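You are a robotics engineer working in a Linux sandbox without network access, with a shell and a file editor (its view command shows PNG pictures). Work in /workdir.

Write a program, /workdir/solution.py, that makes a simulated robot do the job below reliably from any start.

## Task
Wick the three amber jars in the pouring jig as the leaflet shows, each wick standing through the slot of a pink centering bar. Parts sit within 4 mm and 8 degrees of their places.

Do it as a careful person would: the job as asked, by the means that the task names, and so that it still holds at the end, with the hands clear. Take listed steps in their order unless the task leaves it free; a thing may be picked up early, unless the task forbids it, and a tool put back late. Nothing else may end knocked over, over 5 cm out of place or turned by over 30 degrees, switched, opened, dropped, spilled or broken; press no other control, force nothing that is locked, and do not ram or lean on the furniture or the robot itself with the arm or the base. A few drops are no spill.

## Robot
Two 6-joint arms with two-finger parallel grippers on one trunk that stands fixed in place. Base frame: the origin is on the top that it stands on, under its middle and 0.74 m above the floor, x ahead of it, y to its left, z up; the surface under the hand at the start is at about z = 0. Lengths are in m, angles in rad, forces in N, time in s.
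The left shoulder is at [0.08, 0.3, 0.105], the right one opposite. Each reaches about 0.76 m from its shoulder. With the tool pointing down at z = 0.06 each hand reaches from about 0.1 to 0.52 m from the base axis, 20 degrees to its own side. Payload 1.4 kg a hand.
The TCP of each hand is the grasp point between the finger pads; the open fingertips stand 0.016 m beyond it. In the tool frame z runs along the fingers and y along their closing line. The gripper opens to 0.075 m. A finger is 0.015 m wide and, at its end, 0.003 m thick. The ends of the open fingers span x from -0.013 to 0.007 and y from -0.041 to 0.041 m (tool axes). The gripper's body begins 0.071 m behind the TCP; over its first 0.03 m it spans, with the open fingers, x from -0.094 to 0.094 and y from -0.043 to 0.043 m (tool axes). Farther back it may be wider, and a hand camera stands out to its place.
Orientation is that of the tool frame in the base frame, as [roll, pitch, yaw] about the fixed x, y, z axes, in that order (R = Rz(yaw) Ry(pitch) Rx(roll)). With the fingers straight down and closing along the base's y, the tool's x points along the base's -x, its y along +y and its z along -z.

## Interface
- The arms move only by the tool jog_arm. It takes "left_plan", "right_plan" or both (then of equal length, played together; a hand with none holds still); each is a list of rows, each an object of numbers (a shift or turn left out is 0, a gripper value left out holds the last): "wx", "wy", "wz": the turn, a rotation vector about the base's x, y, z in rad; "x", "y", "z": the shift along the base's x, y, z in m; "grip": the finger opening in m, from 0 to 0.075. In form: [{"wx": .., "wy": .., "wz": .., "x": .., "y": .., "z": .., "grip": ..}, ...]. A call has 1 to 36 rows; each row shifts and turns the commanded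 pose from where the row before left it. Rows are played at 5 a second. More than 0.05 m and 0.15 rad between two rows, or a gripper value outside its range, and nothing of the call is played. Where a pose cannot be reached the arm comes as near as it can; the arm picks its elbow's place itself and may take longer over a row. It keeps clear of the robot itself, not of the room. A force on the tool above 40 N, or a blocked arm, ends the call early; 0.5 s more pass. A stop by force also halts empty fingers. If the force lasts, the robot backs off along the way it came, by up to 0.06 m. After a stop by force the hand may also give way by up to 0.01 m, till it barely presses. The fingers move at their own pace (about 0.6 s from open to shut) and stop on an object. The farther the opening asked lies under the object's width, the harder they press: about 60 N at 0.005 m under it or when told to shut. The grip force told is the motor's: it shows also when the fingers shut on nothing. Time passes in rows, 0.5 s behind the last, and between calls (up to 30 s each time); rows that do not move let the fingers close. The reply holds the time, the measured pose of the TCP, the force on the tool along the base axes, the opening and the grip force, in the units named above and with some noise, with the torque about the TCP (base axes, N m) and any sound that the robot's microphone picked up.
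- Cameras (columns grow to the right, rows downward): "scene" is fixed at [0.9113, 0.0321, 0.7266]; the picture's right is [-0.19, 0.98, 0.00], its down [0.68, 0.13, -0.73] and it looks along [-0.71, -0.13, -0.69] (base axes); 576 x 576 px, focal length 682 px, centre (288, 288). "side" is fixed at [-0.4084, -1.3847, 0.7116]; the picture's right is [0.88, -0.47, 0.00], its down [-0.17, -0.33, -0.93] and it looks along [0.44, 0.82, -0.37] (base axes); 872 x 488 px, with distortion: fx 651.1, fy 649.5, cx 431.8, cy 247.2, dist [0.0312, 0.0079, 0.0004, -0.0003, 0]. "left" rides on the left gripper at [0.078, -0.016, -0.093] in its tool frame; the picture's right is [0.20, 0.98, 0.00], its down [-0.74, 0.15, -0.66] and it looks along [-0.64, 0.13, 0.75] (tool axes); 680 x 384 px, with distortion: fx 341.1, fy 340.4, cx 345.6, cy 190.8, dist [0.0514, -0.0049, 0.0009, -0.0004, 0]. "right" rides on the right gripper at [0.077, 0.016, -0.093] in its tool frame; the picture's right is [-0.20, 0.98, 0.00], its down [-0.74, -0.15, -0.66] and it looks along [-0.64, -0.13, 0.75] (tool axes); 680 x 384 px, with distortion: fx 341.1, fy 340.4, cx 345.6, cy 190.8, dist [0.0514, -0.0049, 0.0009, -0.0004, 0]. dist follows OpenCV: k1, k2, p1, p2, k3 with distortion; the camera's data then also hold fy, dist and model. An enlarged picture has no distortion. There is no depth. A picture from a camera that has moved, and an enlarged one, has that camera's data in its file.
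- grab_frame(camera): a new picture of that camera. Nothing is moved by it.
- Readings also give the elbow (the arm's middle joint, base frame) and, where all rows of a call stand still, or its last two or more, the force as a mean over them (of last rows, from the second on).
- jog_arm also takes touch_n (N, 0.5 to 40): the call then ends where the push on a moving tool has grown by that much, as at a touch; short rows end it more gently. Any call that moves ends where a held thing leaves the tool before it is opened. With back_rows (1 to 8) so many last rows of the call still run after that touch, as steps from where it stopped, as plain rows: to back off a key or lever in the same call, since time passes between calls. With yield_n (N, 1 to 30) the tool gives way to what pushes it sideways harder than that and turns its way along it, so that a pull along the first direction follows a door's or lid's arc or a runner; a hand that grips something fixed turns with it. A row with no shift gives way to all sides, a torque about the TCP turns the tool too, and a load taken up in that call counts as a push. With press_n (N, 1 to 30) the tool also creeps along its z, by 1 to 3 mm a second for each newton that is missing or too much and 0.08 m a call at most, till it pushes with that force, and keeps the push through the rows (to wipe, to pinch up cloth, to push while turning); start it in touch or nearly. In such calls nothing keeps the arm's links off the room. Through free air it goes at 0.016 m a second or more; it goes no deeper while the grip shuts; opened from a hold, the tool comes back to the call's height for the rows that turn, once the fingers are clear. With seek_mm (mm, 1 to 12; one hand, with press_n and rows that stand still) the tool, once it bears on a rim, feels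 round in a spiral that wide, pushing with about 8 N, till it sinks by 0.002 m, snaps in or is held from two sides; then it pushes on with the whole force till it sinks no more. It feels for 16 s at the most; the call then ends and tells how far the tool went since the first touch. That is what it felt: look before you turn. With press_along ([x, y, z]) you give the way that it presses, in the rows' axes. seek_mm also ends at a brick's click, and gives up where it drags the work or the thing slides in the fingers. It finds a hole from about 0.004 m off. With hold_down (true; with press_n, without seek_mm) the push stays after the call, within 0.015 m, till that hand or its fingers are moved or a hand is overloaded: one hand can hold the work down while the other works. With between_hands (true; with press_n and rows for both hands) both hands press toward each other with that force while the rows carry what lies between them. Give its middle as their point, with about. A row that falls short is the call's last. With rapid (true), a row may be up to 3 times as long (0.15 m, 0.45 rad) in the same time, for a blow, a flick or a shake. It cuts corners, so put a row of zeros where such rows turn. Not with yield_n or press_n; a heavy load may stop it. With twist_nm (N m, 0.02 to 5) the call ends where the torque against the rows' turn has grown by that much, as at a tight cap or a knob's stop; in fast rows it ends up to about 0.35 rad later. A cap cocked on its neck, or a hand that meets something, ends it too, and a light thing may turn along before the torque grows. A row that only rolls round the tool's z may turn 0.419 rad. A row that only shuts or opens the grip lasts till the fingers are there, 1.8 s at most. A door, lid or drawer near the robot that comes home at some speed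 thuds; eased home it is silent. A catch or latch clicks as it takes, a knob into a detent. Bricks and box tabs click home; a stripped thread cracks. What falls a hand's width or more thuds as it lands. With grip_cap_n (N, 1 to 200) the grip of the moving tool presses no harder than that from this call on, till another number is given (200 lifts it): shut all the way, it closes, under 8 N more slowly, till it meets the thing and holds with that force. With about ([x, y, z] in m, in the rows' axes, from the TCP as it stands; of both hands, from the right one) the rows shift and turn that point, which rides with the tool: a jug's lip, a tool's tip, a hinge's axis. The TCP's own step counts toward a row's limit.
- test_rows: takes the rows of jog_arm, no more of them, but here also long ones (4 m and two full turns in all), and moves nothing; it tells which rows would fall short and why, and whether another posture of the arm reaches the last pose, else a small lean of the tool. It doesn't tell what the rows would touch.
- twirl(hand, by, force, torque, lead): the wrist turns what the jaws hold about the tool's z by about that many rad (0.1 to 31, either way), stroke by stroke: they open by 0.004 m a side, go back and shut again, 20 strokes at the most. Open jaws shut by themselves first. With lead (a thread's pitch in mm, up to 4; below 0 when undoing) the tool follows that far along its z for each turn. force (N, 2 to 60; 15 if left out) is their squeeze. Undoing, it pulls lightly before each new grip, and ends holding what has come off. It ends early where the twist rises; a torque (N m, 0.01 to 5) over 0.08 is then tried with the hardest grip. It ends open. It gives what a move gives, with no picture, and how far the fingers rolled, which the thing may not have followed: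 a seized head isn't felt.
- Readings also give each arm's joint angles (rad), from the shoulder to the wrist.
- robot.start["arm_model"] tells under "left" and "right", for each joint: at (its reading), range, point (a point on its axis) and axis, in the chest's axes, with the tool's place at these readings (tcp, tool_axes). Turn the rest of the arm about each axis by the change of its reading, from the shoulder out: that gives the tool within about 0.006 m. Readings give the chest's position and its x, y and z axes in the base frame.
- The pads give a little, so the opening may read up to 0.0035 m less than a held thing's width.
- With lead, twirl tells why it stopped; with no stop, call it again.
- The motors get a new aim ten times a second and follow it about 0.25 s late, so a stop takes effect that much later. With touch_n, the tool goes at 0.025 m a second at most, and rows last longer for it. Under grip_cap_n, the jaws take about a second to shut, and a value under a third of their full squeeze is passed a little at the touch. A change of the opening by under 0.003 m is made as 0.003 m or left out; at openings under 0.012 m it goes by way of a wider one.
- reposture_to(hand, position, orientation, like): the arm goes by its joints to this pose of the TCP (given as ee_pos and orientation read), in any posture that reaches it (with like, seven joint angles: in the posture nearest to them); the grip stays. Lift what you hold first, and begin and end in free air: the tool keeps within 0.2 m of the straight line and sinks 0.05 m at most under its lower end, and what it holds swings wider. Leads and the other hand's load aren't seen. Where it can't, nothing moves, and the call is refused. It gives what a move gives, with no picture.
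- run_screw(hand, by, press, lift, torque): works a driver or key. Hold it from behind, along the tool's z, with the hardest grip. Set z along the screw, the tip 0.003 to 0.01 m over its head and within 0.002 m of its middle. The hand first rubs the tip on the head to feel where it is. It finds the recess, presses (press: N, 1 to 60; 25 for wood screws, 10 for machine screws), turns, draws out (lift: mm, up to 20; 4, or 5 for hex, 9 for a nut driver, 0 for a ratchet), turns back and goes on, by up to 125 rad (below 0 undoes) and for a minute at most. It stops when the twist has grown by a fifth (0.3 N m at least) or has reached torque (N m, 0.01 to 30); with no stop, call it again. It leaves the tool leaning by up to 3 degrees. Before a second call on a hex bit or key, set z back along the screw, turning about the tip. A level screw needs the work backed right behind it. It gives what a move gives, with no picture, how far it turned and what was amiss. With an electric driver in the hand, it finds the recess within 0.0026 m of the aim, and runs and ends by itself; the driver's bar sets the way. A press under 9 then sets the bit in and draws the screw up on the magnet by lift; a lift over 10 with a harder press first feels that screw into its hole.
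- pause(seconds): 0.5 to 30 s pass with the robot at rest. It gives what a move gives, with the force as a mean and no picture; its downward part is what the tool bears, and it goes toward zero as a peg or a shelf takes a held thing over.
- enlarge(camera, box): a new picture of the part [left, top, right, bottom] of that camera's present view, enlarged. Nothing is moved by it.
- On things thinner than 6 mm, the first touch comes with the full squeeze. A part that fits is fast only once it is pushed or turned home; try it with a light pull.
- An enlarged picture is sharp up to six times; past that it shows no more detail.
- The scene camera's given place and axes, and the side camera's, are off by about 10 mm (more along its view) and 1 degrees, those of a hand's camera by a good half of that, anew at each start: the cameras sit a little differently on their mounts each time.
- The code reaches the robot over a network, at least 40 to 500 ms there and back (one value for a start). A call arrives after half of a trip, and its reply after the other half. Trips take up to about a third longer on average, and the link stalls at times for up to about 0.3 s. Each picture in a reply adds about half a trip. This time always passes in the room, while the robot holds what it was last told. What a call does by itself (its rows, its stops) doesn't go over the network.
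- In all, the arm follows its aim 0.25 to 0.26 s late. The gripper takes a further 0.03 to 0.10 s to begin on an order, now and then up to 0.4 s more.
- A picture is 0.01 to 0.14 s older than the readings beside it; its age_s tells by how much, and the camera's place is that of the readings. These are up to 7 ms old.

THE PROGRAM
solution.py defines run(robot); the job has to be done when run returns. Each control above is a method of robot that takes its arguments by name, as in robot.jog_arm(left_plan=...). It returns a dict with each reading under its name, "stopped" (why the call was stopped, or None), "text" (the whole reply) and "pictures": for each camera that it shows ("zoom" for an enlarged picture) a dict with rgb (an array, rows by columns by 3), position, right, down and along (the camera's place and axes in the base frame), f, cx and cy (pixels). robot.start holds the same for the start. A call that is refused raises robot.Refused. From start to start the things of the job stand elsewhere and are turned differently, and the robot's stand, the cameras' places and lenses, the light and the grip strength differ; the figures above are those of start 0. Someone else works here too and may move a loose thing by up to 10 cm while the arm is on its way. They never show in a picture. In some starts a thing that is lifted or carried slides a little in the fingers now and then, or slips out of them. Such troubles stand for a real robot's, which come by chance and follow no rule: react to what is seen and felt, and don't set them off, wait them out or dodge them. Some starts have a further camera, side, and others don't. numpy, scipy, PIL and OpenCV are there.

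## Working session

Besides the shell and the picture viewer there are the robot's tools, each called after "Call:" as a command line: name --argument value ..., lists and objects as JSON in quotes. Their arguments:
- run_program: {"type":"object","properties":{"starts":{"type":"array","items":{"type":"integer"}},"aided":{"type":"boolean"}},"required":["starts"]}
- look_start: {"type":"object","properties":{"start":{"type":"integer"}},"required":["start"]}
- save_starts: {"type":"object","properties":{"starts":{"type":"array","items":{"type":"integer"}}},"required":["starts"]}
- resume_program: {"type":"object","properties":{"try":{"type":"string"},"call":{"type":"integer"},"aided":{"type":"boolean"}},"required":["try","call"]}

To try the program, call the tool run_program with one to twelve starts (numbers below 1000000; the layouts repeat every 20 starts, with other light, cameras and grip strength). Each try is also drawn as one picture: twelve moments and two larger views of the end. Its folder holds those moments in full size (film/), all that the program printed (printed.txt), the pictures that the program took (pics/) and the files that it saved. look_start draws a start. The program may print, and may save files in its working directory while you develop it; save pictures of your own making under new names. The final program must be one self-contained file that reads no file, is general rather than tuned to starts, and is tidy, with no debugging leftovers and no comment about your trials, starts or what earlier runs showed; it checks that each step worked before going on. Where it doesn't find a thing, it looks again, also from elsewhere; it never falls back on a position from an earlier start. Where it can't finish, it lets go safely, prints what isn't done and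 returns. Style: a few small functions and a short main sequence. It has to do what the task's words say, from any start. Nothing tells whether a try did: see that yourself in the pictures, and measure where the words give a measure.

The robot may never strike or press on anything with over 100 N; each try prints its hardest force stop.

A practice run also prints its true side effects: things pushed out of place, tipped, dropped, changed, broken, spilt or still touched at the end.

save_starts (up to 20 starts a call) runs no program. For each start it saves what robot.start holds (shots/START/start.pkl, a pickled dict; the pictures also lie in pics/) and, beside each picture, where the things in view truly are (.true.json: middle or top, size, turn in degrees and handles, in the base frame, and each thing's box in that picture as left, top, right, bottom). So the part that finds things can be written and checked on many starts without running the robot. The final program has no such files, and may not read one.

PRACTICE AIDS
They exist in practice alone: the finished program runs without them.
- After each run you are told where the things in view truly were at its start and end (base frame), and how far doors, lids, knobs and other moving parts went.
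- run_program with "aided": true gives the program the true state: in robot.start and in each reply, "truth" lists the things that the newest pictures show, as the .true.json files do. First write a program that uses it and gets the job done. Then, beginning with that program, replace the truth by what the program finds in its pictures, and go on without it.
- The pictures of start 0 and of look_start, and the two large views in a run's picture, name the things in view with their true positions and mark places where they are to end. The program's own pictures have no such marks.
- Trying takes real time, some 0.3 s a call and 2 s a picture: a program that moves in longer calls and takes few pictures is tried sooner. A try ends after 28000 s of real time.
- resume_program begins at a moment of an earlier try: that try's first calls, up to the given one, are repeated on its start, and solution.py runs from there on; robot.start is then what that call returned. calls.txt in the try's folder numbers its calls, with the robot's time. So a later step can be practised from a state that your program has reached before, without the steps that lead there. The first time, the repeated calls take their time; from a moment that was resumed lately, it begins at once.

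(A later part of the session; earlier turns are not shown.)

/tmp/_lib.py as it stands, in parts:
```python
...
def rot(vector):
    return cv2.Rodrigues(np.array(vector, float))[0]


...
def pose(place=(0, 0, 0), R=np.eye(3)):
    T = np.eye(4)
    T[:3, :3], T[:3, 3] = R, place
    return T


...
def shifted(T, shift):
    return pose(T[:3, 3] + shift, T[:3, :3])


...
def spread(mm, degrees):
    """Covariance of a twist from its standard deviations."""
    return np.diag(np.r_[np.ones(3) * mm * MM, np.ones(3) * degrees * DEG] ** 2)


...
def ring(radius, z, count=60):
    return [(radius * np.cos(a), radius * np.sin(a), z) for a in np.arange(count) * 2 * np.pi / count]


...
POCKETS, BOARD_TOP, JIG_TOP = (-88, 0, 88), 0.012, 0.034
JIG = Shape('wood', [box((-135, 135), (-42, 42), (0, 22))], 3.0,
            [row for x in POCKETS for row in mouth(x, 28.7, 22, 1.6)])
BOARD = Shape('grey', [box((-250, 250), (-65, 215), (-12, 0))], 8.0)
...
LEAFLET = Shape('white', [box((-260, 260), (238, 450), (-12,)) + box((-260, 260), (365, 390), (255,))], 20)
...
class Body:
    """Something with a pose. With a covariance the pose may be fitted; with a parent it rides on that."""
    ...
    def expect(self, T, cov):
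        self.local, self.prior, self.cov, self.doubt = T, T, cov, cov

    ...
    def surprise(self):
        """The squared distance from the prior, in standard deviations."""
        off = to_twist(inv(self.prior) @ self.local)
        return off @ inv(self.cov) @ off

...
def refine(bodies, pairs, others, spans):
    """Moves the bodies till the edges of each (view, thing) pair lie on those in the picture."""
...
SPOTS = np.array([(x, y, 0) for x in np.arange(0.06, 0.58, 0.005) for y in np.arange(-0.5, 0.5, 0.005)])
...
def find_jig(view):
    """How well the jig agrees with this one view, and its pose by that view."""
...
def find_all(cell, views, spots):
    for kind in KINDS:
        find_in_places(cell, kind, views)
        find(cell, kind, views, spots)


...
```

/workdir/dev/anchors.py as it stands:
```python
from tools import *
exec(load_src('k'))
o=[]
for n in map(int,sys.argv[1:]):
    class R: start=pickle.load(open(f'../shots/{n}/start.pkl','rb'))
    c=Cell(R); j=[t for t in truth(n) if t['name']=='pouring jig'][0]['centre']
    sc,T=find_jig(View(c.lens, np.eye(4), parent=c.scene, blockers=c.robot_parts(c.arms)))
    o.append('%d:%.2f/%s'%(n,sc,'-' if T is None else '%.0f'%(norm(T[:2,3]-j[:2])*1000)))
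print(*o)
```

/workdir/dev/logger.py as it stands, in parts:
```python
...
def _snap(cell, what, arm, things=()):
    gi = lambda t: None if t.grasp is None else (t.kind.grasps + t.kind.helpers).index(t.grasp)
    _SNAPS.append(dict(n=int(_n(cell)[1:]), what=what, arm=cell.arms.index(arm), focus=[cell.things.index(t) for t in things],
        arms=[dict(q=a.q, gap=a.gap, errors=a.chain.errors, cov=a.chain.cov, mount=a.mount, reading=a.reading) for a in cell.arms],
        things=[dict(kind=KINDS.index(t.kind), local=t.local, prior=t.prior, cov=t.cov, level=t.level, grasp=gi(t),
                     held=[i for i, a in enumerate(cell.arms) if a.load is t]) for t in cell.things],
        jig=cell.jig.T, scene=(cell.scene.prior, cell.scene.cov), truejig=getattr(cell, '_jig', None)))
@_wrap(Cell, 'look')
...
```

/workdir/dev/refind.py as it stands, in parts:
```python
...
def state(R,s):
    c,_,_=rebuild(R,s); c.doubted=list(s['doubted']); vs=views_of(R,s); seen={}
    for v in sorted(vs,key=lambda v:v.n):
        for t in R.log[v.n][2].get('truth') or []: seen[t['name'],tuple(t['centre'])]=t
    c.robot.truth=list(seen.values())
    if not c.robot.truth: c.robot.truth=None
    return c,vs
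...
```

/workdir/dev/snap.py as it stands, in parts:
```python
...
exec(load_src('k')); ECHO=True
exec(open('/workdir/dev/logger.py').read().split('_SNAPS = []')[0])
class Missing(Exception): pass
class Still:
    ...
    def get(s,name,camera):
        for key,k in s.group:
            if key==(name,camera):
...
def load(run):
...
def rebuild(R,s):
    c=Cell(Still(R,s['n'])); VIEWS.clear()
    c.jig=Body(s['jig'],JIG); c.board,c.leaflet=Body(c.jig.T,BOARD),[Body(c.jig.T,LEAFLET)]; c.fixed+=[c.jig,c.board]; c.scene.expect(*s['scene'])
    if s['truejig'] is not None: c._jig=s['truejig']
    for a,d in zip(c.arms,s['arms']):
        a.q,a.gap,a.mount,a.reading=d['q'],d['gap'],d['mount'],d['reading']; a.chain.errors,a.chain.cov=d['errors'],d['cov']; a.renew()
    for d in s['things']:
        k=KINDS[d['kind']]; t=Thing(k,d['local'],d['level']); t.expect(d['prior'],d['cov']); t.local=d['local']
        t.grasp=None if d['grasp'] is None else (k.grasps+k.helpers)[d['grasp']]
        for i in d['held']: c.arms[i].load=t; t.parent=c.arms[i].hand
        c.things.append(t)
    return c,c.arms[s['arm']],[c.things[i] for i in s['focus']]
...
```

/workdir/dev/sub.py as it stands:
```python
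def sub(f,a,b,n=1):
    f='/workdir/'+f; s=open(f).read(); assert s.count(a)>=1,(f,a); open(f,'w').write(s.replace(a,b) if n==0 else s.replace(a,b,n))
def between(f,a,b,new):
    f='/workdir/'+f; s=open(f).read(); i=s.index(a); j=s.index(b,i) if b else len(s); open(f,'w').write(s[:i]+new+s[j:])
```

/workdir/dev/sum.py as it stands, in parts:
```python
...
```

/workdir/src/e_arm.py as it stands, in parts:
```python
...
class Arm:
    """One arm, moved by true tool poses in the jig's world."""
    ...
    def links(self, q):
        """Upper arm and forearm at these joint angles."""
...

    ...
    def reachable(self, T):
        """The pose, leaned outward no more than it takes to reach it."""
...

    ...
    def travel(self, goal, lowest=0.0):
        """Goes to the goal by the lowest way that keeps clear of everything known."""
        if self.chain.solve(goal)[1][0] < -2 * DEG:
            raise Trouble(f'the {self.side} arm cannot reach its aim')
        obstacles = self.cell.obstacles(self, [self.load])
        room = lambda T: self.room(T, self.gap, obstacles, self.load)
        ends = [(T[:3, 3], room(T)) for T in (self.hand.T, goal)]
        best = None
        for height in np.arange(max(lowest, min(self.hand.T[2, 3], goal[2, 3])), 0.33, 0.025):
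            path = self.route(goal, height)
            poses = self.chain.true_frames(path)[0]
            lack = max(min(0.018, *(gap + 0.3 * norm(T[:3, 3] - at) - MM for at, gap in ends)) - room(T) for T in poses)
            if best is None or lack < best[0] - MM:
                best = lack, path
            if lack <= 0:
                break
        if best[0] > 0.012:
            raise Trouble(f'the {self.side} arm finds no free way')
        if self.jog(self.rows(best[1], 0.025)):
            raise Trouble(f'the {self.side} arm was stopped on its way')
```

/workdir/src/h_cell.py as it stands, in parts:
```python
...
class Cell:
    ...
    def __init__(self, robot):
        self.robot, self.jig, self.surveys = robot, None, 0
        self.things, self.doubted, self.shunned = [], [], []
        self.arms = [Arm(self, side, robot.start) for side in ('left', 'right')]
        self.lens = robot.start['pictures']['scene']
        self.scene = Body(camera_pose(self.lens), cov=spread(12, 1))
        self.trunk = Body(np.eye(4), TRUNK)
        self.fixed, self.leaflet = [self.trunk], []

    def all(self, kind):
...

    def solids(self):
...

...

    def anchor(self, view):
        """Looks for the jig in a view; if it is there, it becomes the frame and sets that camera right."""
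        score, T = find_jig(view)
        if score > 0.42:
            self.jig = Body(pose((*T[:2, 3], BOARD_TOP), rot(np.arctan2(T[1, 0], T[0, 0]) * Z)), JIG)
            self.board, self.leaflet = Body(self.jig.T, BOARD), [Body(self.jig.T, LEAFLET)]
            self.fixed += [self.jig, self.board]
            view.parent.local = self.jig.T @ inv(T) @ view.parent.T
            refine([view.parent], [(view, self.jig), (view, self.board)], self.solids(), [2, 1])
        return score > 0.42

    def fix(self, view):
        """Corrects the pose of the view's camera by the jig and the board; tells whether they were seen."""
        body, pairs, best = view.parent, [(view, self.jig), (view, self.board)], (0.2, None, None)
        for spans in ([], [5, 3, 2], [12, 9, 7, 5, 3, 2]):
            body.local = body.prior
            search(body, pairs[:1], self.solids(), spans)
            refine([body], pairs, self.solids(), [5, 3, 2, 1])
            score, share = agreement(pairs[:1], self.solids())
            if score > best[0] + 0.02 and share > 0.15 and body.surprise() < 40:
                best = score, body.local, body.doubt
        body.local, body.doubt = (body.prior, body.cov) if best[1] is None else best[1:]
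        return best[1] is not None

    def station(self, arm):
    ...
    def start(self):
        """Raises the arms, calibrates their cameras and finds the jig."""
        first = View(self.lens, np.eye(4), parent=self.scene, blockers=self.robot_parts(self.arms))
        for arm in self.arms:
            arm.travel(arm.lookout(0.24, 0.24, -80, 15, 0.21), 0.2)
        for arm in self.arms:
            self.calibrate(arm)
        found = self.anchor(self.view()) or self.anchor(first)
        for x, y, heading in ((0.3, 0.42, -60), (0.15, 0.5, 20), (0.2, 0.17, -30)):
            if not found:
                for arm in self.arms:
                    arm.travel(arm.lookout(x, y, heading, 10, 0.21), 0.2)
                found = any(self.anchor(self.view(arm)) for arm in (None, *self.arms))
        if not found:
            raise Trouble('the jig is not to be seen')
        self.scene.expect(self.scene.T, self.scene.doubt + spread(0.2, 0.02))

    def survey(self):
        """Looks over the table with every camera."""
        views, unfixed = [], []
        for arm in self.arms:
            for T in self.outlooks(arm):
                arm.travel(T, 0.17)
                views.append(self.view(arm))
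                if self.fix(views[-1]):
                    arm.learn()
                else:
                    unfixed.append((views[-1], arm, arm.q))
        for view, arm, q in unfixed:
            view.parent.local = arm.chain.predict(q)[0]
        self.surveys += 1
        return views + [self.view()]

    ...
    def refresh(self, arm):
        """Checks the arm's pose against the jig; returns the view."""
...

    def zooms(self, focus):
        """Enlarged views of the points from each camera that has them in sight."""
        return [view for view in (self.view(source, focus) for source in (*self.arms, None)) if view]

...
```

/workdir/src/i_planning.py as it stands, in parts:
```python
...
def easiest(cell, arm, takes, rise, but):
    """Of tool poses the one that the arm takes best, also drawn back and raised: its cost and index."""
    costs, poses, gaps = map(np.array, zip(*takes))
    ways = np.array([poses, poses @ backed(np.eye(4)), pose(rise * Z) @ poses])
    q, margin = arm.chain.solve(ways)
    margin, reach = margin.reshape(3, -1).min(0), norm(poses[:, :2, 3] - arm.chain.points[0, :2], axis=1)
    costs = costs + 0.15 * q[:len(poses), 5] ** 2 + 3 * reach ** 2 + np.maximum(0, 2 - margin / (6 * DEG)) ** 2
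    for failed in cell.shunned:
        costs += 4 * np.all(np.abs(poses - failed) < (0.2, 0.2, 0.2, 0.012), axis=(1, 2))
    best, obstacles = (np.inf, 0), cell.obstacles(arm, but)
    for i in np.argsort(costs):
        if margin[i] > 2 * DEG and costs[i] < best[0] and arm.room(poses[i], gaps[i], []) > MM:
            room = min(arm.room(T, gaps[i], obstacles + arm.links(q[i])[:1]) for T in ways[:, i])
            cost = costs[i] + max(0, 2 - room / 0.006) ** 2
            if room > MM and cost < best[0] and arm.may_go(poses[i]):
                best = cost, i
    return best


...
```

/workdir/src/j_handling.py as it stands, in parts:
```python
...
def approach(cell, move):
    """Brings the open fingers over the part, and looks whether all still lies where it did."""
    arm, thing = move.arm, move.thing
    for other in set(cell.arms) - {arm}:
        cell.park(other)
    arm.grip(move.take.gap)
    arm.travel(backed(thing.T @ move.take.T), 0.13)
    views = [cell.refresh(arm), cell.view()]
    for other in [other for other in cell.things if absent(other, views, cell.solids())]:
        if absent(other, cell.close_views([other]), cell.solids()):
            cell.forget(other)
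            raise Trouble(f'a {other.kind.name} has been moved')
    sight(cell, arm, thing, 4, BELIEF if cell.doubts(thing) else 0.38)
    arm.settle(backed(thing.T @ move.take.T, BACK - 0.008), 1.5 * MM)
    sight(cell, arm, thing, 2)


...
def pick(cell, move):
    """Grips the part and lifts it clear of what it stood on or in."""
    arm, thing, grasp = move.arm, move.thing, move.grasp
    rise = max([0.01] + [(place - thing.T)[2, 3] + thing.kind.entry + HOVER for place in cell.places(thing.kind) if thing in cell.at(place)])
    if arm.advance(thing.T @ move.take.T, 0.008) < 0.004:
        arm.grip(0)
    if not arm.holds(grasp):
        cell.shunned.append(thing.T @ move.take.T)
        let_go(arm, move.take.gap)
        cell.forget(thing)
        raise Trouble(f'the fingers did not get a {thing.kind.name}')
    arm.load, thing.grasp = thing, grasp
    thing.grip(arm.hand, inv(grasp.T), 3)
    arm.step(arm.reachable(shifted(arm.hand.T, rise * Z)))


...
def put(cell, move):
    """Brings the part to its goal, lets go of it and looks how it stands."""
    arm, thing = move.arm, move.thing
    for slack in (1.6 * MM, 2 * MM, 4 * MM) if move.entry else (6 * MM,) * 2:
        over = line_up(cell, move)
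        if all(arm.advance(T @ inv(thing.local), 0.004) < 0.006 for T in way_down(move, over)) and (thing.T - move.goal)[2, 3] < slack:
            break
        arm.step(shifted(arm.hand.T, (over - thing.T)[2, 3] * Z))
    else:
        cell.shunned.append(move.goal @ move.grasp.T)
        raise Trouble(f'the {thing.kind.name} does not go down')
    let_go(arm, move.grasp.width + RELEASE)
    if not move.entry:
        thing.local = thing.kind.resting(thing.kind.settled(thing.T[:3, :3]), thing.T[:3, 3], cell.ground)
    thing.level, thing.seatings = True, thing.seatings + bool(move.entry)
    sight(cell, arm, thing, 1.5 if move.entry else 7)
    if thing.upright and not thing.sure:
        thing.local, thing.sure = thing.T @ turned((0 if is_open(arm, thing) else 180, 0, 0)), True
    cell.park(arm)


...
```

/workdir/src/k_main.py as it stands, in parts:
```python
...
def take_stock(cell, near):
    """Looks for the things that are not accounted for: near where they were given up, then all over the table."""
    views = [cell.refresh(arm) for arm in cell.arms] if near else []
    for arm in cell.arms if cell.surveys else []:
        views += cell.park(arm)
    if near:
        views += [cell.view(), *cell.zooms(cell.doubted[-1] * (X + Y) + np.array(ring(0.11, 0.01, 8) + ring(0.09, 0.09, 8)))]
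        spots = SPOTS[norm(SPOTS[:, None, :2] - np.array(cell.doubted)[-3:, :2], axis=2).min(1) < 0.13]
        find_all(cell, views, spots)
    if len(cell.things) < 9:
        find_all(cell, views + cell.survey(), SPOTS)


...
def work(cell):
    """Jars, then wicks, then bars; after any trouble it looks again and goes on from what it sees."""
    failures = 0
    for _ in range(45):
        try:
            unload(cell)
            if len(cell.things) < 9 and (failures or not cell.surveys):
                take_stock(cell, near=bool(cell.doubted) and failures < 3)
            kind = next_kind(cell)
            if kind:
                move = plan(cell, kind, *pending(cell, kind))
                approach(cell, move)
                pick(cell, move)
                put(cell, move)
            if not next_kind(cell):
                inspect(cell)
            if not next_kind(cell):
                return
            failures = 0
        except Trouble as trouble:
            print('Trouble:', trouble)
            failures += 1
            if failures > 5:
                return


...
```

```bash
cd /workdir/dev; export OMP_NUM_THREADS=1; python3 - <<'E'
from sub import *
H='src/h_cell.py'
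sub(H,"""        self.arms = [Arm(self, side, robot.start) for side in ('left', 'right')]
""","""        self.arms = [Arm(self, side, robot.start) for side in ('left', 'right')]
        self.cameras, self.aim = list(self.arms), np.eye(4)
""")
between(H,"    def anchor(","    def fix(",'''    def anchor(self, view):
        """Looks for the jig in a view; the first to show it fixes the frame. The scene camera is used once it has shown it."""
        score, T = find_jig(view)
        if score < 0.42:
            return False
        first = not self.jig
        if first:
            self.jig = Body(pose((*T[:2, 3], BOARD_TOP), rot(np.arctan2(T[1, 0], T[0, 0]) * Z)), JIG)
            self.board, self.leaflet = Body(self.jig.T, BOARD), [Body(self.jig.T, LEAFLET)]
            self.fixed += [self.jig, self.board]
        if view.parent is self.scene:
            self.scene.local = self.jig.T @ inv(T) @ self.scene.T
            self.scene.prior = self.scene.prior if first else self.scene.local
            refine([self.scene], [(view, self.jig), (view, self.board)], self.solids(), [2, 1])
            self.scene.expect(self.scene.T, self.scene.doubt + spread(0.2, 0.02))
            self.cameras.append(None)
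        return True

    def overview(self):
        """The scene camera's view in a list, which is empty while that camera cannot be set right."""
        view = self.view()
        return [view] if None in self.cameras or self.anchor(view) else []

''')
sub(H,"""        self.scene.expect(self.scene.T, self.scene.doubt + spread(0.2, 0.02))

    def survey""","""
    def survey""")
sub(H,"                arm.travel(T, 0.17)\n","                arm.travel(arm.reachable(T), 0.17)\n")
sub(H,"return views + [self.view()]","return views + self.overview()")
sub(H,"(self.view(source, focus) for source in (*self.arms, None))","(self.view(camera, focus) for camera in self.cameras)")
sub(H,"""            if score > best[0] + 0.02 and share > 0.15 and body.surprise() < 40:
                best = score, body.local, body.doubt
""","""            if score > best[0] + 0.02 and share > 0.15 and body.surprise() < 40:
                best = score, body.local, body.doubt
            if best[0] > 0.5:
                break
""")
J='src/j_handling.py'
sub(J,"views = [cell.refresh(arm), cell.view()]","views = [cell.refresh(arm), *cell.overview()]")
sub(J,"        cell.shunned.append(thing.T @ move.take.T)\n","")
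sub(J,"        cell.shunned.append(move.goal @ move.grasp.T)\n","")
K='src/k_main.py'
sub(K,"views += [cell.view(), *cell.zooms(cell.doubted[-1] * (X + Y) + np.array(ring(0.11, 0.01, 8) + ring(0.09, 0.09, 8)))]","views += cell.overview() + cell.zooms(cell.doubted[-1] * (X + Y) + np.array(ring(0.11, 0.01, 8) + ring(0.09, 0.09, 8)))")
sub(K,"""            failures += 1
            if failures > 5:""","""            cell.shunned.append(cell.aim)
            failures += 1
            if failures > 7:""")
sub(K,"range(45)","range(50)")
sub('src/e_arm.py','''that keeps clear of everything known."""
''','''that keeps clear of everything known."""
        self.cell.aim = goal
''')
P='src/i_planning.py'
sub(P,"costs += 4 * np.all(np.abs(poses - failed) < (0.2, 0.2, 0.2, 0.012), axis=(1, 2))","costs += 5 * np.all(np.abs(ways - failed) < (0.2, 0.2, 0.2, 0.012), axis=(2, 3)).any(0)")
sub(P,"""            room = min(arm.room(T, gaps[i], obstacles + arm.links(q[i])[:1]) for T in ways[:, i])
""","""            room = min(arm.room(T, gaps[i], obstacles + arm.links(q[i])[:1]) for T in ways[:, i])
            room = min(room, arm.room(shifted(ways[1, i], 0.07 * Z), gaps[i], obstacles) - 0.004)
""")
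sub('dev/snap.py',"    if s['truejig']","    c.cameras+=[None]*s.get('scene_ok',True)\n    if s['truejig']")
sub('dev/logger.py',"jig=cell.jig.T, scene=","scene_ok=None in cell.cameras, jig=cell.jig.T, scene=")
E
(python3 t16.py 0 1 3 5 6 7 8 11 & python3 t16.py 12 13 14 15 16 17 18 19; wait) | sort -n
```

```text
0 17s 9 Lj g1 0.6 | Lj g1 0.9 | Rj g2 1.2 | Rw g1 1.0 | Rw g1 1.3 | Rw g3 1.9 | Rb g4 2.2 | Rb g4 2.3 | Rb*RELAY g19 4.2 | Rb g4 2.5
1 20s 21 Lj g1 0.6 | Rj g1 0.8 | Rj g2 1.4 | Rw g1 1.0 | Rw g1 1.3 | Rw g3 1.9 | Rb g4 1.8 | Rb g4 2.1 | Rb*RELAY g19 4.7 | Rb g4 2.5
3 12s 27 Lj g1 0.6 | Rj g1 0.6 | Rj g1 0.8 | Rw g1 1.2 | Lw g2 1.5 | Rw g2 1.6 | Rb g4 1.8 | Rb g4 2.2 | Lb g5 7.4
5 12s 9 Lj g1 0.4 | Lj g1 0.8 | Lj g1 0.9 | Lw g1 1.1 | Rw g1 1.4 | Lw g2 1.7 | Rb g4 2.4 | Rb g4 2.5 | Lb g7 12.0
6 10s 21 Lj g1 0.5 | Rj g1 0.7 | Lj g1 1.0 | Rw g1 0.9 | Rw g1 1.3 | Lw g3 2.1 | Rb g4 2.0 | Rb g4 2.3 | Rb g4 2.3
7 25s 0 Lj g1 0.4 | Lj g1 0.9 | Rj g2 1.3 | Lw g1 1.1 | Rw g1 1.4 | Lw g2 1.7 | Rb g4 2.2 | Rb g4 3.2 | Rb*RELAY g30 4.6 | Rb g6 3.2
8 20s 13 Rj g1 0.5 | Lj g1 0.6 | Rj g1 1.0 | Rw g1 0.9 | Rw g1 1.0 | Rw g2 1.4 | Rb g4 1.9 | Rb g4 2.1 | Rb*RELAY g29 13.6 | Rb g4 2.1
11 11s 0 Lj g1 0.4 | Lj g1 0.7 | Lj g1 1.1 | Lw g1 1.1 | Rw g1 1.4 | Lw g2 1.7 | Rb g4 2.9 | Lb g4 4.1 | Rb g2 5.0
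12 10s 0 Lj g1 0.4 | Lj g1 0.7 | Lj g1 1.1 | Lw g1 1.1 | Rw g1 1.4 | Lw g2 1.7 | Rb g4 2.7 | Rb g6 2.9 | Rb g5 6.9
13 10s 0 Lj g1 0.4 | Lj g1 0.7 | Lj g1 1.0 | Lw g1 1.1 | Rw g1 1.4 | Lw g2 1.7 | Rb g4 2.2 | Rb g6 2.3 | Lb g6 3.3
14 10s 11 Lj g1 0.6 | Lj g1 0.9 | Lj g2 1.6 | Rw g1 1.0 | Rw g1 1.3 | Rw g3 1.9 | Rb g4 0.8 | Rb g4 1.9 | Lb g6 3.4
15 10s 44 Lj g1 0.6 | Rj g1 0.7 | Lj g1 0.9 | Rw g1 1.0 | Rw g1 1.3 | Rw g3 1.9 | Rb g4 1.9 | Rb g4 2.3 | Rb g4 2.4
16 11s 9 Lj g1 0.5 | Lj g1 0.6 | Lj g1 1.0 | Lw g1 1.1 | Rw g1 1.4 | Lw g2 1.7 | Rb g4 2.9 | Rb g6 3.3 | Rb g5 7.0
17 10s 38 Lj g1 0.5 | Lj g1 0.8 | Rj g2 1.5 | Lw g1 1.1 | Rw g1 1.4 | Lw g2 1.7 | Rb g4 1.7 | Rb g4 2.0 | Lb g4 2.1
18 11s 0 Lj g1 0.6 | Lj g1 1.1 | Rj g2 1.2 | Rw g1 1.0 | Rw g1 1.3 | Rw g3 1.9 | Rb g4 2.0 | Rb g2 2.4 | Rb g4 2.7
19 12s 9 Lj g1 0.3 | Lj g1 0.4 | Rj g1 0.7 | Lw g1 0.9 | Lw g1 1.2 | Rw g2 2.0 | Lb g4 2.2 | Rb g6 3.1 | Rb g5 6.9
```

```bash
cd /workdir/dev; export OMP_NUM_THREADS=1; python3 - <<'E'
import resource,time
rss=lambda t:print(t,resource.getrusage(resource.RUSAGE_SELF).ru_maxrss//1000,'MB')
from snap import *
import refind, snap
R=load('016_start41'); s=[s for s in R.snaps if s['what']=='find'][0]
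rss('log')
c,vs=refind.state(R,s); rss('views'); t=time.time()
snap.find_all(c,vs,SPOTS); rss('end %.0fs'%(time.time()-t))
E
cd ..; ./build.sh dev/logger.py dev/recorder.py
```

```text
log 122 MB
views 131 MB
end 42s 227 MB
1640 solution.py
```

Call:
run_program --starts '[60,61,65,67,68,73,74,79]' --aided true

```text
start 60: the program ran to its end; ended at 788 s after 634 calls; force stops 0; side effects: none; picture: runs/018_start60/film.png
truly, at the start (base frame, m): amber jar middle [0.291, 0.152, 0.042], turned -158.0 degrees; wooden wick middle [0.395, -0.035, 0.058], turned -82.0 degrees; centering bar middle [0.224, -0.346, 0.012], turned -9.0 degrees; amber jar middle [0.385, 0.13, 0.042], turned -90.0 degrees; wooden wick middle [0.395, -0.095, 0.058], turned -100.0 degrees; centering bar middle [0.331, -0.295, 0.02], turned -88.0 degrees; amber jar middle [0.405, 0.04, 0.042], turned -90.0 degrees; wooden wick middle [0.395, -0.155, 0.058], turned -87.0 degrees; centering bar middle [0.462, -0.291, 0.02], turned -27.0 degrees; yellow tea towel middle [0.363, -0.492, 0.008], its own corners [[0.211, -0.447, 0.001], [0.213, -0.578, 0.001], [0.258, -0.537, 0.006], [0.424, -0.384, 0.001]], 35% lying open; wicking board middle [0.355, -0.07, 0.01], turned -90.0 degrees; pouring jig middle [0.28, -0.07, 0.023], turned -90.0 degrees; leaflet middle [0.636, -0.065, 0.133], turned -91.0 degrees
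truly, at the end (base frame, m): amber jar middle [0.28, -0.071, 0.048], turned -180.0 degrees; wooden wick middle [0.28, 0.018, 0.069], turned -90.0 degrees; centering bar middle [0.281, 0.017, 0.081], turned 90.0 degrees; amber jar middle [0.28, 0.017, 0.048], turned -111.0 degrees; wooden wick middle [0.281, -0.07, 0.069], turned -90.0 degrees; centering bar middle [0.28, -0.159, 0.081], turned -90.0 degrees; amber jar middle [0.28, -0.159, 0.048], turned -110.0 degrees; wooden wick middle [0.279, -0.158, 0.069], turned -89.0 degrees; centering bar middle [0.28, -0.071, 0.081], turned 90.0 degrees; yellow tea towel middle [0.363, -0.492, 0.008], its own corners [[0.211, -0.447, 0.001], [0.213, -0.578, 0.001], [0.258, -0.537, 0.006], [0.424, -0.384, 0.001]], 35% lying open; wicking board middle [0.355, -0.07, 0.01], turned -90.0 degrees; pouring jig middle [0.28, -0.07, 0.023], turned -90.0 degrees; leaflet middle [0.636, -0.065, 0.133], turned -91.0 degrees
Trouble: a jar is not where it was
All jars are in place.
All wicks are in place.
All bars are in place.
cpu 113 s, calls 634, pictures 234

start 61: the program ran to its end; ended at 882 s after 759 calls; force stops 0; side effects: none; picture: runs/018_start61/film.png
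truly, at the start (base frame, m): amber jar middle [0.313, 0.177, 0.042], turned 3.0 degrees; wooden wick middle [0.395, -0.035, 0.058], turned -82.0 degrees; centering bar middle [0.19, -0.126, 0.011], turned -145.0 degrees; amber jar middle [0.449, 0.036, 0.042], turned -156.0 degrees; wooden wick middle [0.395, -0.095, 0.058], turned -100.0 degrees; centering bar middle [0.193, -0.331, 0.012], turned -43.0 degrees; amber jar middle [0.471, -0.124, 0.042], turned -139.0 degrees; wooden wick middle [0.395, -0.155, 0.058], turned -87.0 degrees; centering bar middle [0.44, -0.224, 0.02], turned -2.0 degrees; yellow tea towel middle [0.363, -0.492, 0.008], its own corners [[0.211, -0.447, 0.001], [0.213, -0.578, 0.001], [0.258, -0.537, 0.006], [0.424, -0.384, 0.001]], 35% lying open; wicking board middle [0.355, -0.07, 0.01], turned -90.0 degrees; pouring jig middle [0.28, -0.07, 0.023], turned -90.0 degrees; leaflet middle [0.63, -0.086, 0.133], turned -92.0 degrees; orange t-shirt middle [0.131, 0.628, 0.032], its own corners (two of the hem, then the upper outer ends) [[0.135, 0.549, 0.001], [0.127, 0.621, 0.001], [0.229, 0.677, 0.001], [0.054, 0.573, 0.001]], the middle of its top edge [0.153, 0.712, 0.005], 20% lying open
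truly, at the end (base frame, m): amber jar middle [0.28, 0.017, 0.048], turned -32.0 degrees; wooden wick middle [0.279, 0.018, 0.069], turned -90.0 degrees; centering bar middle [0.281, -0.071, 0.081], turned -90.0 degrees; amber jar middle [0.28, -0.071, 0.048], turned -83.0 degrees; wooden wick middle [0.28, -0.07, 0.069], turned -90.0 degrees; centering bar middle [0.28, 0.017, 0.081], turned 90.0 degrees; amber jar middle [0.28, -0.159, 0.048], turned -116.0 degrees; wooden wick middle [0.281, -0.158, 0.069], turned -90.0 degrees; centering bar middle [0.281, -0.159, 0.081], turned 90.0 degrees; yellow tea towel middle [0.363, -0.492, 0.008], its own corners [[0.211, -0.447, 0.001], [0.213, -0.578, 0.001], [0.258, -0.537, 0.006], [0.424, -0.384, 0.001]], 35% lying open; wicking board middle [0.355, -0.07, 0.01], turned -90.0 degrees; leaflet middle [0.63, -0.086, 0.133], turned -92.0 degrees; pouring jig middle [0.28, -0.07, 0.023], turned -90.0 degrees
Trouble: a jar slipped out of the fingers
Trouble: a jar slipped out of the fingers
All jars are in place.
All wicks are in place.
All bars are in place.
cpu 154 s, calls 759, pictures 267

start 65: the program ran to its end; ended at 920 s after 729 calls; force stops 0; side effects: none; picture: runs/018_start65/film.png
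truly, at the start (base frame, m): amber jar middle [0.285, 0.23, 0.042], turned -90.0 degrees; wooden wick middle [0.395, 0.065, 0.058], turned -82.0 degrees; centering bar middle [0.306, -0.19, 0.02], turned -176.0 degrees; amber jar middle [0.455, 0.192, 0.042], turned 55.0 degrees; wooden wick middle [0.395, 0.005, 0.058], turned -100.0 degrees; centering bar middle [0.191, -0.209, 0.011], turned 50.0 degrees; amber jar middle [0.352, 0.315, 0.03], turned 85.0 degrees; wooden wick middle [0.395, -0.055, 0.058], turned -87.0 degrees; centering bar middle [0.412, -0.138, 0.02], turned 93.0 degrees; yellow tea towel middle [0.363, -0.392, 0.008], its own corners [[0.211, -0.347, 0.001], [0.213, -0.478, 0.001], [0.258, -0.437, 0.006], [0.424, -0.284, 0.001]], 35% lying open; wicking board middle [0.355, 0.03, 0.01], turned -90.0 degrees; pouring jig middle [0.28, 0.03, 0.023], turned -90.0 degrees; leaflet middle [0.63, -0.008, 0.133], turned -91.0 degrees
truly, at the end (base frame, m): amber jar middle [0.28, 0.029, 0.048], turned -123.0 degrees; wooden wick middle [0.28, 0.03, 0.069], turned -90.0 degrees; centering bar middle [0.281, 0.029, 0.081], turned -90.0 degrees; amber jar middle [0.279, 0.117, 0.048], turned 44.0 degrees; wooden wick middle [0.279, 0.118, 0.069], turned -89.0 degrees; centering bar middle [0.28, 0.117, 0.081], turned 91.0 degrees; amber jar middle [0.28, -0.059, 0.048], turned 7.0 degrees; wooden wick middle [0.281, -0.058, 0.069], turned -91.0 degrees; centering bar middle [0.281, -0.059, 0.081], turned 90.0 degrees; yellow tea towel middle [0.363, -0.392, 0.008], its own corners [[0.211, -0.347, 0.001], [0.213, -0.478, 0.001], [0.258, -0.437, 0.006], [0.424, -0.284, 0.001]], 35% lying open; leaflet middle [0.63, -0.008, 0.133], turned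 -91.0 degrees; wicking board middle [0.355, 0.03, 0.01], turned -90.0 degrees; pouring jig middle [0.28, 0.03, 0.023], turned -90.0 degrees
Trouble: the fingers did not get a bar
Trouble: the fingers did not get a bar
Trouble: the fingers did not get a bar
All jars are in place.
All wicks are in place.
All bars are in place.
cpu 143 s, calls 729, pictures 256

start 67: the program ran to its end; ended at 834 s after 655 calls; force stops 0; side effects: none; picture: runs/018_start67/film.png
truly, at the start (base frame, m): amber jar middle [0.309, 0.304, 0.036], turned 78.0 degrees; wooden wick middle [0.395, 0.065, 0.058], turned -82.0 degrees; centering bar middle [0.338, -0.234, 0.016], turned 60.0 degrees; amber jar middle [0.474, -0.056, 0.042], turned -143.0 degrees; wooden wick middle [0.395, 0.005, 0.058], turned -100.0 degrees; centering bar middle [0.191, -0.033, 0.012], turned -94.0 degrees; amber jar middle [0.472, 0.176, 0.042], turned -180.0 degrees; wooden wick middle [0.395, -0.055, 0.058], turned -87.0 degrees; centering bar middle [0.476, -0.2, 0.02], turned 105.0 degrees; yellow tea towel middle [0.363, -0.392, 0.008], its own corners [[0.211, -0.347, 0.001], [0.213, -0.478, 0.001], [0.258, -0.437, 0.006], [0.424, -0.284, 0.001]], 35% lying open; wicking board middle [0.355, 0.03, 0.01], turned -90.0 degrees; pouring jig middle [0.28, 0.03, 0.023], turned -90.0 degrees; leaflet middle [0.632, 0.006, 0.133], turned -91.0 degrees
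truly, at the end (base frame, m): amber jar middle [0.28, 0.029, 0.048], turned 16.0 degrees; wooden wick middle [0.28, 0.118, 0.069], turned -90.0 degrees; centering bar middle [0.281, 0.029, 0.081], turned 90.0 degrees; amber jar middle [0.28, -0.059, 0.048], turned -118.0 degrees; wooden wick middle [0.28, 0.03, 0.069], turned -90.0 degrees; centering bar middle [0.28, 0.117, 0.081], turned -90.0 degrees; amber jar middle [0.28, 0.117, 0.048], turned 156.0 degrees; wooden wick middle [0.28, -0.058, 0.069], turned -88.0 degrees; centering bar middle [0.28, -0.059, 0.081], turned 90.0 degrees; yellow tea towel middle [0.363, -0.392, 0.008], its own corners [[0.211, -0.347, 0.001], [0.213, -0.478, 0.001], [0.258, -0.437, 0.006], [0.424, -0.284, 0.001]], 35% lying open; leaflet middle [0.632, 0.006, 0.133], turned -91.0 degrees; wicking board middle [0.355, 0.03, 0.01], turned -90.0 degrees; pouring jig middle [0.28, 0.03, 0.023], turned -90.0 degrees
Trouble: a bar has been moved
Trouble: the fingers did not get a bar
All jars are in place.
All wicks are in place.
All bars are in place.
cpu 142 s, calls 655, pictures 255

start 68: the program ran to its end; ended at 671 s after 605 calls; force stops 0; side effects: none; picture: runs/018_start68/film.png
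truly, at the start (base frame, m): amber jar middle [0.295, 0.144, 0.039], turned 82.0 degrees; wooden wick middle [0.345, -0.085, 0.058], turned -82.0 degrees; centering bar middle [0.29, -0.367, 0.02], turned -50.0 degrees; amber jar middle [0.384, 0.023, 0.042], turned -34.0 degrees; wooden wick middle [0.345, -0.145, 0.058], turned -100.0 degrees; centering bar middle [0.137, -0.312, 0.012], turned 85.0 degrees; amber jar middle [0.417, -0.215, 0.042], turned -26.0 degrees; wooden wick middle [0.345, -0.205, 0.058], turned -87.0 degrees; centering bar middle [0.373, -0.359, 0.02], turned 52.0 degrees; wicking board middle [0.305, -0.12, 0.01], turned -90.0 degrees; pouring jig middle [0.23, -0.12, 0.023], turned -90.0 degrees; leaflet middle [0.584, -0.081, 0.133], turned -90.0 degrees; yellow tea towel middle [0.313, -0.542, 0.008], its own corners [[0.161, -0.497, 0.001], [0.163, -0.628, 0.001], [0.208, -0.587, 0.006], [0.374, -0.434, 0.001]], 35% lying open
truly, at the end (base frame, m): amber jar middle [0.23, -0.033, 0.048], turned 50.0 degrees; wooden wick middle [0.23, -0.12, 0.069], turned -90.0 degrees; centering bar middle [0.231, -0.032, 0.081], turned 90.0 degrees; amber jar middle [0.23, -0.121, 0.048], turned -28.0 degrees; wooden wick middle [0.23, -0.207, 0.069], turned -88.0 degrees; centering bar middle [0.137, -0.312, 0.012], turned 85.0 degrees; amber jar middle [0.23, -0.207, 0.048], turned -1.0 degrees; wooden wick middle [0.23, -0.031, 0.069], turned -90.0 degrees; centering bar middle [0.23, -0.121, 0.081], turned 90.0 degrees; yellow tea towel middle [0.313, -0.542, 0.008], its own corners [[0.161, -0.497, 0.001], [0.163, -0.628, 0.001], [0.208, -0.587, 0.006], [0.374, -0.434, 0.001]], 35% lying open; leaflet middle [0.584, -0.081, 0.133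], turned -90.0 degrees; wicking board middle [0.305, -0.12, 0.01], turned -90.0 degrees; pouring jig middle [0.23, -0.12, 0.023], turned -90.0 degrees
Trouble: no bar can be taken where it lies
Trouble: no bar can be taken where it lies
Trouble: no bar can be taken where it lies
Trouble: no bar can be taken where it lies
Trouble: no bar can be taken where it lies
Trouble: no bar can be taken where it lies
Trouble: no bar can be taken where it lies
Trouble: no bar can be taken where it lies
All jars are in place.
All wicks are in place.
Not done: 1 of the 3 bars not in place.
cpu 139 s, calls 605, pictures 169

start 73: the program ran to its end; ended at 584 s after 539 calls; force stops 0; side effects: none; picture: runs/018_start73/film.png
truly, at the start (base frame, m): amber jar middle [0.283, 0.272, 0.042], turned -66.0 degrees; wooden wick middle [0.395, 0.065, 0.058], turned -82.0 degrees; centering bar middle [0.267, -0.229, 0.017], turned 84.0 degrees; amber jar middle [0.385, 0.23, 0.042], turned -90.0 degrees; wooden wick middle [0.395, 0.005, 0.058], turned -100.0 degrees; centering bar middle [0.329, -0.192, 0.02], turned 90.0 degrees; amber jar middle [0.462, 0.194, 0.042], turned -14.0 degrees; wooden wick middle [0.395, -0.055, 0.058], turned -87.0 degrees; centering bar middle [0.46, -0.015, 0.02], turned -9.0 degrees; yellow tea towel middle [0.363, -0.392, 0.008], its own corners [[0.211, -0.347, 0.001], [0.213, -0.478, 0.001], [0.258, -0.437, 0.006], [0.424, -0.284, 0.001]], 35% lying open; wicking board middle [0.355, 0.03, 0.01], turned -90.0 degrees; pouring jig middle [0.28, 0.03, 0.023], turned -90.0 degrees; leaflet middle [0.633, 0.035, 0.133], turned -89.0 degrees
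truly, at the end (base frame, m): amber jar middle [0.28, -0.059, 0.048], turned -119.0 degrees; wooden wick middle [0.281, 0.118, 0.069], turned -90.0 degrees; centering bar middle [0.281, 0.029, 0.081], turned 90.0 degrees; amber jar middle [0.281, 0.119, 0.048], turned -111.0 degrees; wooden wick middle [0.28, 0.03, 0.069], turned -90.0 degrees; centering bar middle [0.28, -0.059, 0.081], turned 89.0 degrees; amber jar middle [0.28, 0.029, 0.048], turned -52.0 degrees; wooden wick middle [0.281, -0.058, 0.069], turned -91.0 degrees; centering bar middle [0.281, 0.119, 0.081], turned -90.0 degrees; yellow tea towel middle [0.363, -0.392, 0.008], its own corners [[0.211, -0.347, 0.001], [0.213, -0.478, 0.001], [0.258, -0.437, 0.006], [0.424, -0.284, 0.001]], 35% lying open; wicking board middle [0.355, 0.03, 0.01], turned -90.0 degrees; pouring jig middle [0.28, 0.03, 0.023], turned -90.0 degrees; leaflet middle [0.633, 0.035, 0.133], turned -89.0 degrees
All jars are in place.
All wicks are in place.
All bars are in place.
cpu 99 s, calls 539, pictures 199

start 74: the program ran to its end; ended at 755 s after 579 calls; force stops 0; side effects: none; picture: runs/018_start74/film.png
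truly, at the start (base frame, m): amber jar middle [0.293, 0.206, 0.036], turned 11.0 degrees; wooden wick middle [0.395, -0.035, 0.058], turned -82.0 degrees; centering bar middle [0.334, -0.283, 0.02], turned -174.0 degrees; amber jar middle [0.378, 0.216, 0.03], turned 42.0 degrees; wooden wick middle [0.395, -0.095, 0.058], turned -100.0 degrees; centering bar middle [0.218, -0.334, 0.015], turned 52.0 degrees; amber jar middle [0.41, 0.096, 0.042], turned 28.0 degrees; wooden wick middle [0.395, -0.155, 0.058], turned -87.0 degrees; centering bar middle [0.454, -0.047, 0.02], turned 105.0 degrees; yellow tea towel middle [0.363, -0.492, 0.008], its own corners [[0.211, -0.447, 0.001], [0.213, -0.578, 0.001], [0.258, -0.537, 0.006], [0.424, -0.384, 0.001]], 35% lying open; wicking board middle [0.355, -0.07, 0.01], turned -90.0 degrees; pouring jig middle [0.28, -0.07, 0.023], turned -90.0 degrees; leaflet middle [0.624, -0.052, 0.133], turned -90.0 degrees
truly, at the end (base frame, m): amber jar middle [0.28, 0.017, 0.048], turned -21.0 degrees; wooden wick middle [0.28, 0.018, 0.069], turned -90.0 degrees; centering bar middle [0.281, -0.071, 0.081], turned -90.0 degrees; amber jar middle [0.28, -0.071, 0.048], turned -18.0 degrees; wooden wick middle [0.281, -0.07, 0.069], turned -91.0 degrees; centering bar middle [0.281, 0.017, 0.081], turned -90.0 degrees; amber jar middle [0.28, -0.159, 0.048], turned -10.0 degrees; wooden wick middle [0.28, -0.158, 0.069], turned -89.0 degrees; centering bar middle [0.28, -0.159, 0.081], turned 90.0 degrees; yellow tea towel middle [0.363, -0.492, 0.008], its own corners [[0.211, -0.447, 0.001], [0.213, -0.578, 0.001], [0.258, -0.537, 0.006], [0.424, -0.384, 0.001]], 35% lying open; leaflet middle [0.624, -0.052, 0.133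], turned -90.0 degrees; wicking board middle [0.355, -0.07, 0.01], turned -90.0 degrees; pouring jig middle [0.28, -0.07, 0.023], turned -90.0 degrees
Trouble: a jar is not where it was
Trouble: a bar is not where it was
All jars are in place.
All wicks are in place.
All bars are in place.
cpu 114 s, calls 579, pictures 216

start 79: the program ran to its end; ended at 638 s after 599 calls; force stops 0; side effects: none; picture: runs/018_start79/film.png
truly, at the start (base frame, m): amber jar middle [0.254, 0.346, 0.038], turned 85.0 degrees; wooden wick middle [0.345, 0.115, 0.058], turned -82.0 degrees; centering bar middle [0.167, -0.191, 0.008], turned -11.0 degrees; amber jar middle [0.371, 0.207, 0.042], turned 165.0 degrees; wooden wick middle [0.345, 0.055, 0.058], turned -100.0 degrees; centering bar middle [0.281, -0.15, 0.02], turned -77.0 degrees; amber jar middle [0.37, -0.132, 0.042], turned -170.0 degrees; wooden wick middle [0.345, -0.005, 0.058], turned -87.0 degrees; centering bar middle [0.424, 0.028, 0.02], turned 168.0 degrees; yellow tea towel middle [0.313, -0.342, 0.008], its own corners [[0.161, -0.297, 0.001], [0.163, -0.428, 0.001], [0.208, -0.387, 0.006], [0.374, -0.234, 0.001]], 35% lying open; wicking board middle [0.305, 0.08, 0.01], turned -90.0 degrees; leaflet middle [0.582, 0.077, 0.133], turned -91.0 degrees; pouring jig middle [0.23, 0.08, 0.023], turned -90.0 degrees
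truly, at the end (base frame, m): amber jar middle [0.23, 0.079, 0.048], turned 4.0 degrees; wooden wick middle [0.23, 0.168, 0.069], turned -91.0 degrees; centering bar middle [0.23, -0.009, 0.081], turned 90.0 degrees; amber jar middle [0.23, 0.169, 0.048], turned 132.0 degrees; wooden wick middle [0.231, 0.079, 0.069], turned -90.0 degrees; centering bar middle [0.231, 0.079, 0.081], turned -90.0 degrees; amber jar middle [0.23, -0.009, 0.048], turned -136.0 degrees; wooden wick middle [0.23, -0.008, 0.069], turned -90.0 degrees; centering bar middle [0.23, 0.169, 0.081], turned 90.0 degrees; yellow tea towel middle [0.313, -0.342, 0.008], its own corners [[0.161, -0.297, 0.001], [0.163, -0.428, 0.001], [0.208, -0.387, 0.006], [0.374, -0.234, 0.001]], 35% lying open; wicking board middle [0.305, 0.08, 0.01], turned -90.0 degrees; pouring jig middle [0.23, 0.08, 0.023], turned -90.0 degrees; leaflet middle [0.582, 0.077, 0.133], turned -91.0 degrees
Trouble: a jar slipped out of the fingers
Trouble: a bar has been moved
All jars are in place.
All wicks are in place.
All bars are in place.
cpu 116 s, calls 599, pictures 214
```

```bash
cd /workdir/dev; export OMP_NUM_THREADS=1; python3 sum.py 018; for s in 65 67; do echo == $s; grep -B9 -A4 "did not get" ../runs/018_start$s/dbg.txt | grep -v "fix " | cut -c1-150; done
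```

```text
018_start60 Lj [#38 a jar is not where it was] Lj Lj Rj Rw Rw Rw Rb Rb Rb* Rb (#578 short 2.9)
018_start61 <#36 FIND jar 0 -> 2 err(0.3 -1.2 0.7 t1/0 z42) err(1.5 -0.4 -0.9 t1/0 z42)> Rj [#54 a jar slipped out of the fingers] <#65 FIND jar 1 -> 2 err(1.4 -0.2 0.3 t2/0 z42)> Lj Rj Rj [#218 a jar slipped out of the fingers] Lj* Lj Rw Rw Rw Rb Rb Rb* Rb
018_start65 Lj Lj Lj Lw Lw Rw Rb Rb Lb (#481 short 15.0) [#486 the fingers did not get a bar] Lb (#513 short 13.0) [#518 the fingers did not get a bar] Lb (#543 short 21.1) [#547 the fingers did not get a bar] Rb* Rb
018_start67 Lj Lj Rj Lw Rw Lw Rb Rb [#423 a bar has been moved] Rb Rb* [#515 the fingers did not get a bar] Rb* Rb
018_start68 Rj Lj Rj Rw Rw Rw Rb Rb [#477 no bar can be taken where it lies] [#477 no bar can be taken where it lies] [#477 no bar can be taken where it lies] [#477 no bar can be taken where it lies] [#477 no bar can be taken where it lies] [#477 no bar can be taken where it lies] [#477 no bar can be taken where it lies] [#477 no bar can be taken where it lies]
018_start73 Lj Lj Lj Lw Rw Lw Rb Rb Lb
018_start74 Lj [#38 a jar is not where it was] Lj Lj Rj Rw Rw Rw Rb Rb Rb [#493 a bar is not where it was] Rb
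018_start79 Lj [#52 a jar slipped out of the fingers] Lj Lj Rj Lw Lw Rw Lb Rb [#451 a bar has been moved] Rb Rb
== 65
#471 PLAN left bar [ 180. -201.   11.] -> [271. 125.  81.]  g7 cost 7.1
#472   grip 46.2 -> 46.4 [0.0 0.0 0.0|0.0 0.0 0.0]
#476   look hand [-0.2 0.5 -0.7|-0.0 -0.3 -0.1] | bar 0.85 err(-0.0 -0.7 0.5 y0 t7/8 z11) d[-0.5 -0.6 0.3|-3.2 -6.6 0.2]
#478 #479   settle [1.2 -0.2 -0.9|0.1 -0.1 0.0]
#479   look hand [0.8 0.8 -0.1|0.0 -0.2 -0.1] | bar 0.85 err(-0.5 -0.7 0.4 y0 t7/8 z11) d[-0.4 0.3 -0.2|-3.1 -6.6 -0.1]
#481 #486   advance short 15.0 [0.9 -0.4 -14.9|0.2 -0.0 -0.0]
#486   grip 46.2 -> 46.4 [0.0 0.0 0.0|-0.0 -0.0 -0.0]
TROUBLE the fingers did not get a bar
#493   grip 75.0 -> 74.5 [0.2 0.1 0.1|-0.2 -0.2 -0.2]
#497 FIND bar 2 -> 3 err(0.0 -0.6 0.8 y0 t7/8 z11)
#503 PLAN left bar [ 180. -202.   12.] -> [271. 125.  81.]  g7 cost 12.7
#504   grip 46.2 -> 46.4 [-1.3 0.9 -0.4|-0.1 -0.2 0.0]
#507   look hand [1.4 0.2 0.6|0.1 -0.1 -0.1] | bar 0.85 err(-0.1 -0.6 0.7 y0 t7/8 z11) d[-0.1 0.1 -0.0|-3.1 -6.5 0.0]
#509 #511   settle [0.3 0.2 0.1|-0.1 0.2 0.1]
#511   look hand [-0.3 0.1 -0.4|0.0 -0.1 -0.1] | bar 0.84 err(0.1 -0.6 0.7 y0 t7/8 z11) d[0.2 -0.2 0.0|-3.1 -6.4 0.1]
#513 #518   advance short 13.0 [-1.0 1.1 -12.9|-0.0 -0.2 0.2]
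#518   grip 46.2 -> 46.4 [0.0 0.0 -0.0|0.0 0.0 -0.0]
TROUBLE the fingers did not get a bar
#525   grip 75.0 -> 74.5 [-0.6 0.8 -0.3|-0.0 -0.1 -0.1]
#529 FIND bar 2 -> 3 err(0.4 -0.5 0.6 y-0 t7/8 z11)
#534 PLAN left bar [ 180. -202.   12.] -> [271. 125.  81.]  g7 cost 17.5
#535   grip 46.2 -> 46.4 [1.3 -0.3 0.7|0.0 0.2 -0.1]
#538   look hand [0.5 -0.5 0.2|0.1 -0.1 -0.1] | bar 0.85 err(0.1 -0.7 0.9 y0 t7/8 z11) d[-0.3 0.2 0.3|-3.1 -6.4 0.4]
#540 #541   settle [0.3 -0.4 -1.4|-0.1 -0.1 -0.0]
#541   look hand [0.2 0.6 -0.3|-0.0 -0.1 -0.1] | bar 0.85 err(-0.4 -0.7 0.4 y0 t7/8 z11) d[-0.3 0.3 -0.4|-3.1 -6.4 -0.0]
#543 #547   advance short 21.1 [0.4 -0.3 -21.1|-0.1 -0.2 0.0]
#547   grip 46.2 -> 46.4 [0.0 0.0 -0.0|0.0 0.0 -0.0]
TROUBLE the fingers did not get a bar
#552   grip 75.0 -> 74.5 [0.2 -0.1 0.1|0.0 0.1 0.1]
== 67
#497 PLAN right bar [203. -26.  13.] -> [ 394. -164.   26.] relay g30 cost 4.9
#498   grip 29.0 -> 28.8 [-0.2 0.2 0.4|-0.0 -0.0 0.0]
#501   look hand [0.1 -0.0 0.0|-0.0 0.0 0.0] | bar 0.82 err(0.2 -0.4 0.1 y-0 t89/90 z12) d[0.2 -1.0 0.8|-0.5 -0.8 -0.1]
#504 #505   settle [0.5 0.5 -0.6|-0.2 0.3 -0.1]
#505   look hand [0.4 -0.1 0.4|-0.0 -0.0 -0.0] | bar 0.79 err(0.2 -0.3 0.0 y-0 t90/90 z12) d[-0.1 -0.0 0.0|-0.3 -0.0 -0.1]
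#508 #513   advance short -0.4 [1.4 0.4 0.4|0.2 -0.2 0.3]
#514   grip 0.0 -> 14.7 [-0.4 -0.3 0.1|-0.1 0.0 -0.0]
#515   grip 29.0 -> 28.8 [0.0 0.2 -0.1|-0.0 0.0 -0.1]
TROUBLE the fingers did not get a bar
#521   grip 75.0 -> 75.0 [-0.6 -0.6 0.2|-0.2 0.0 -0.4]
```

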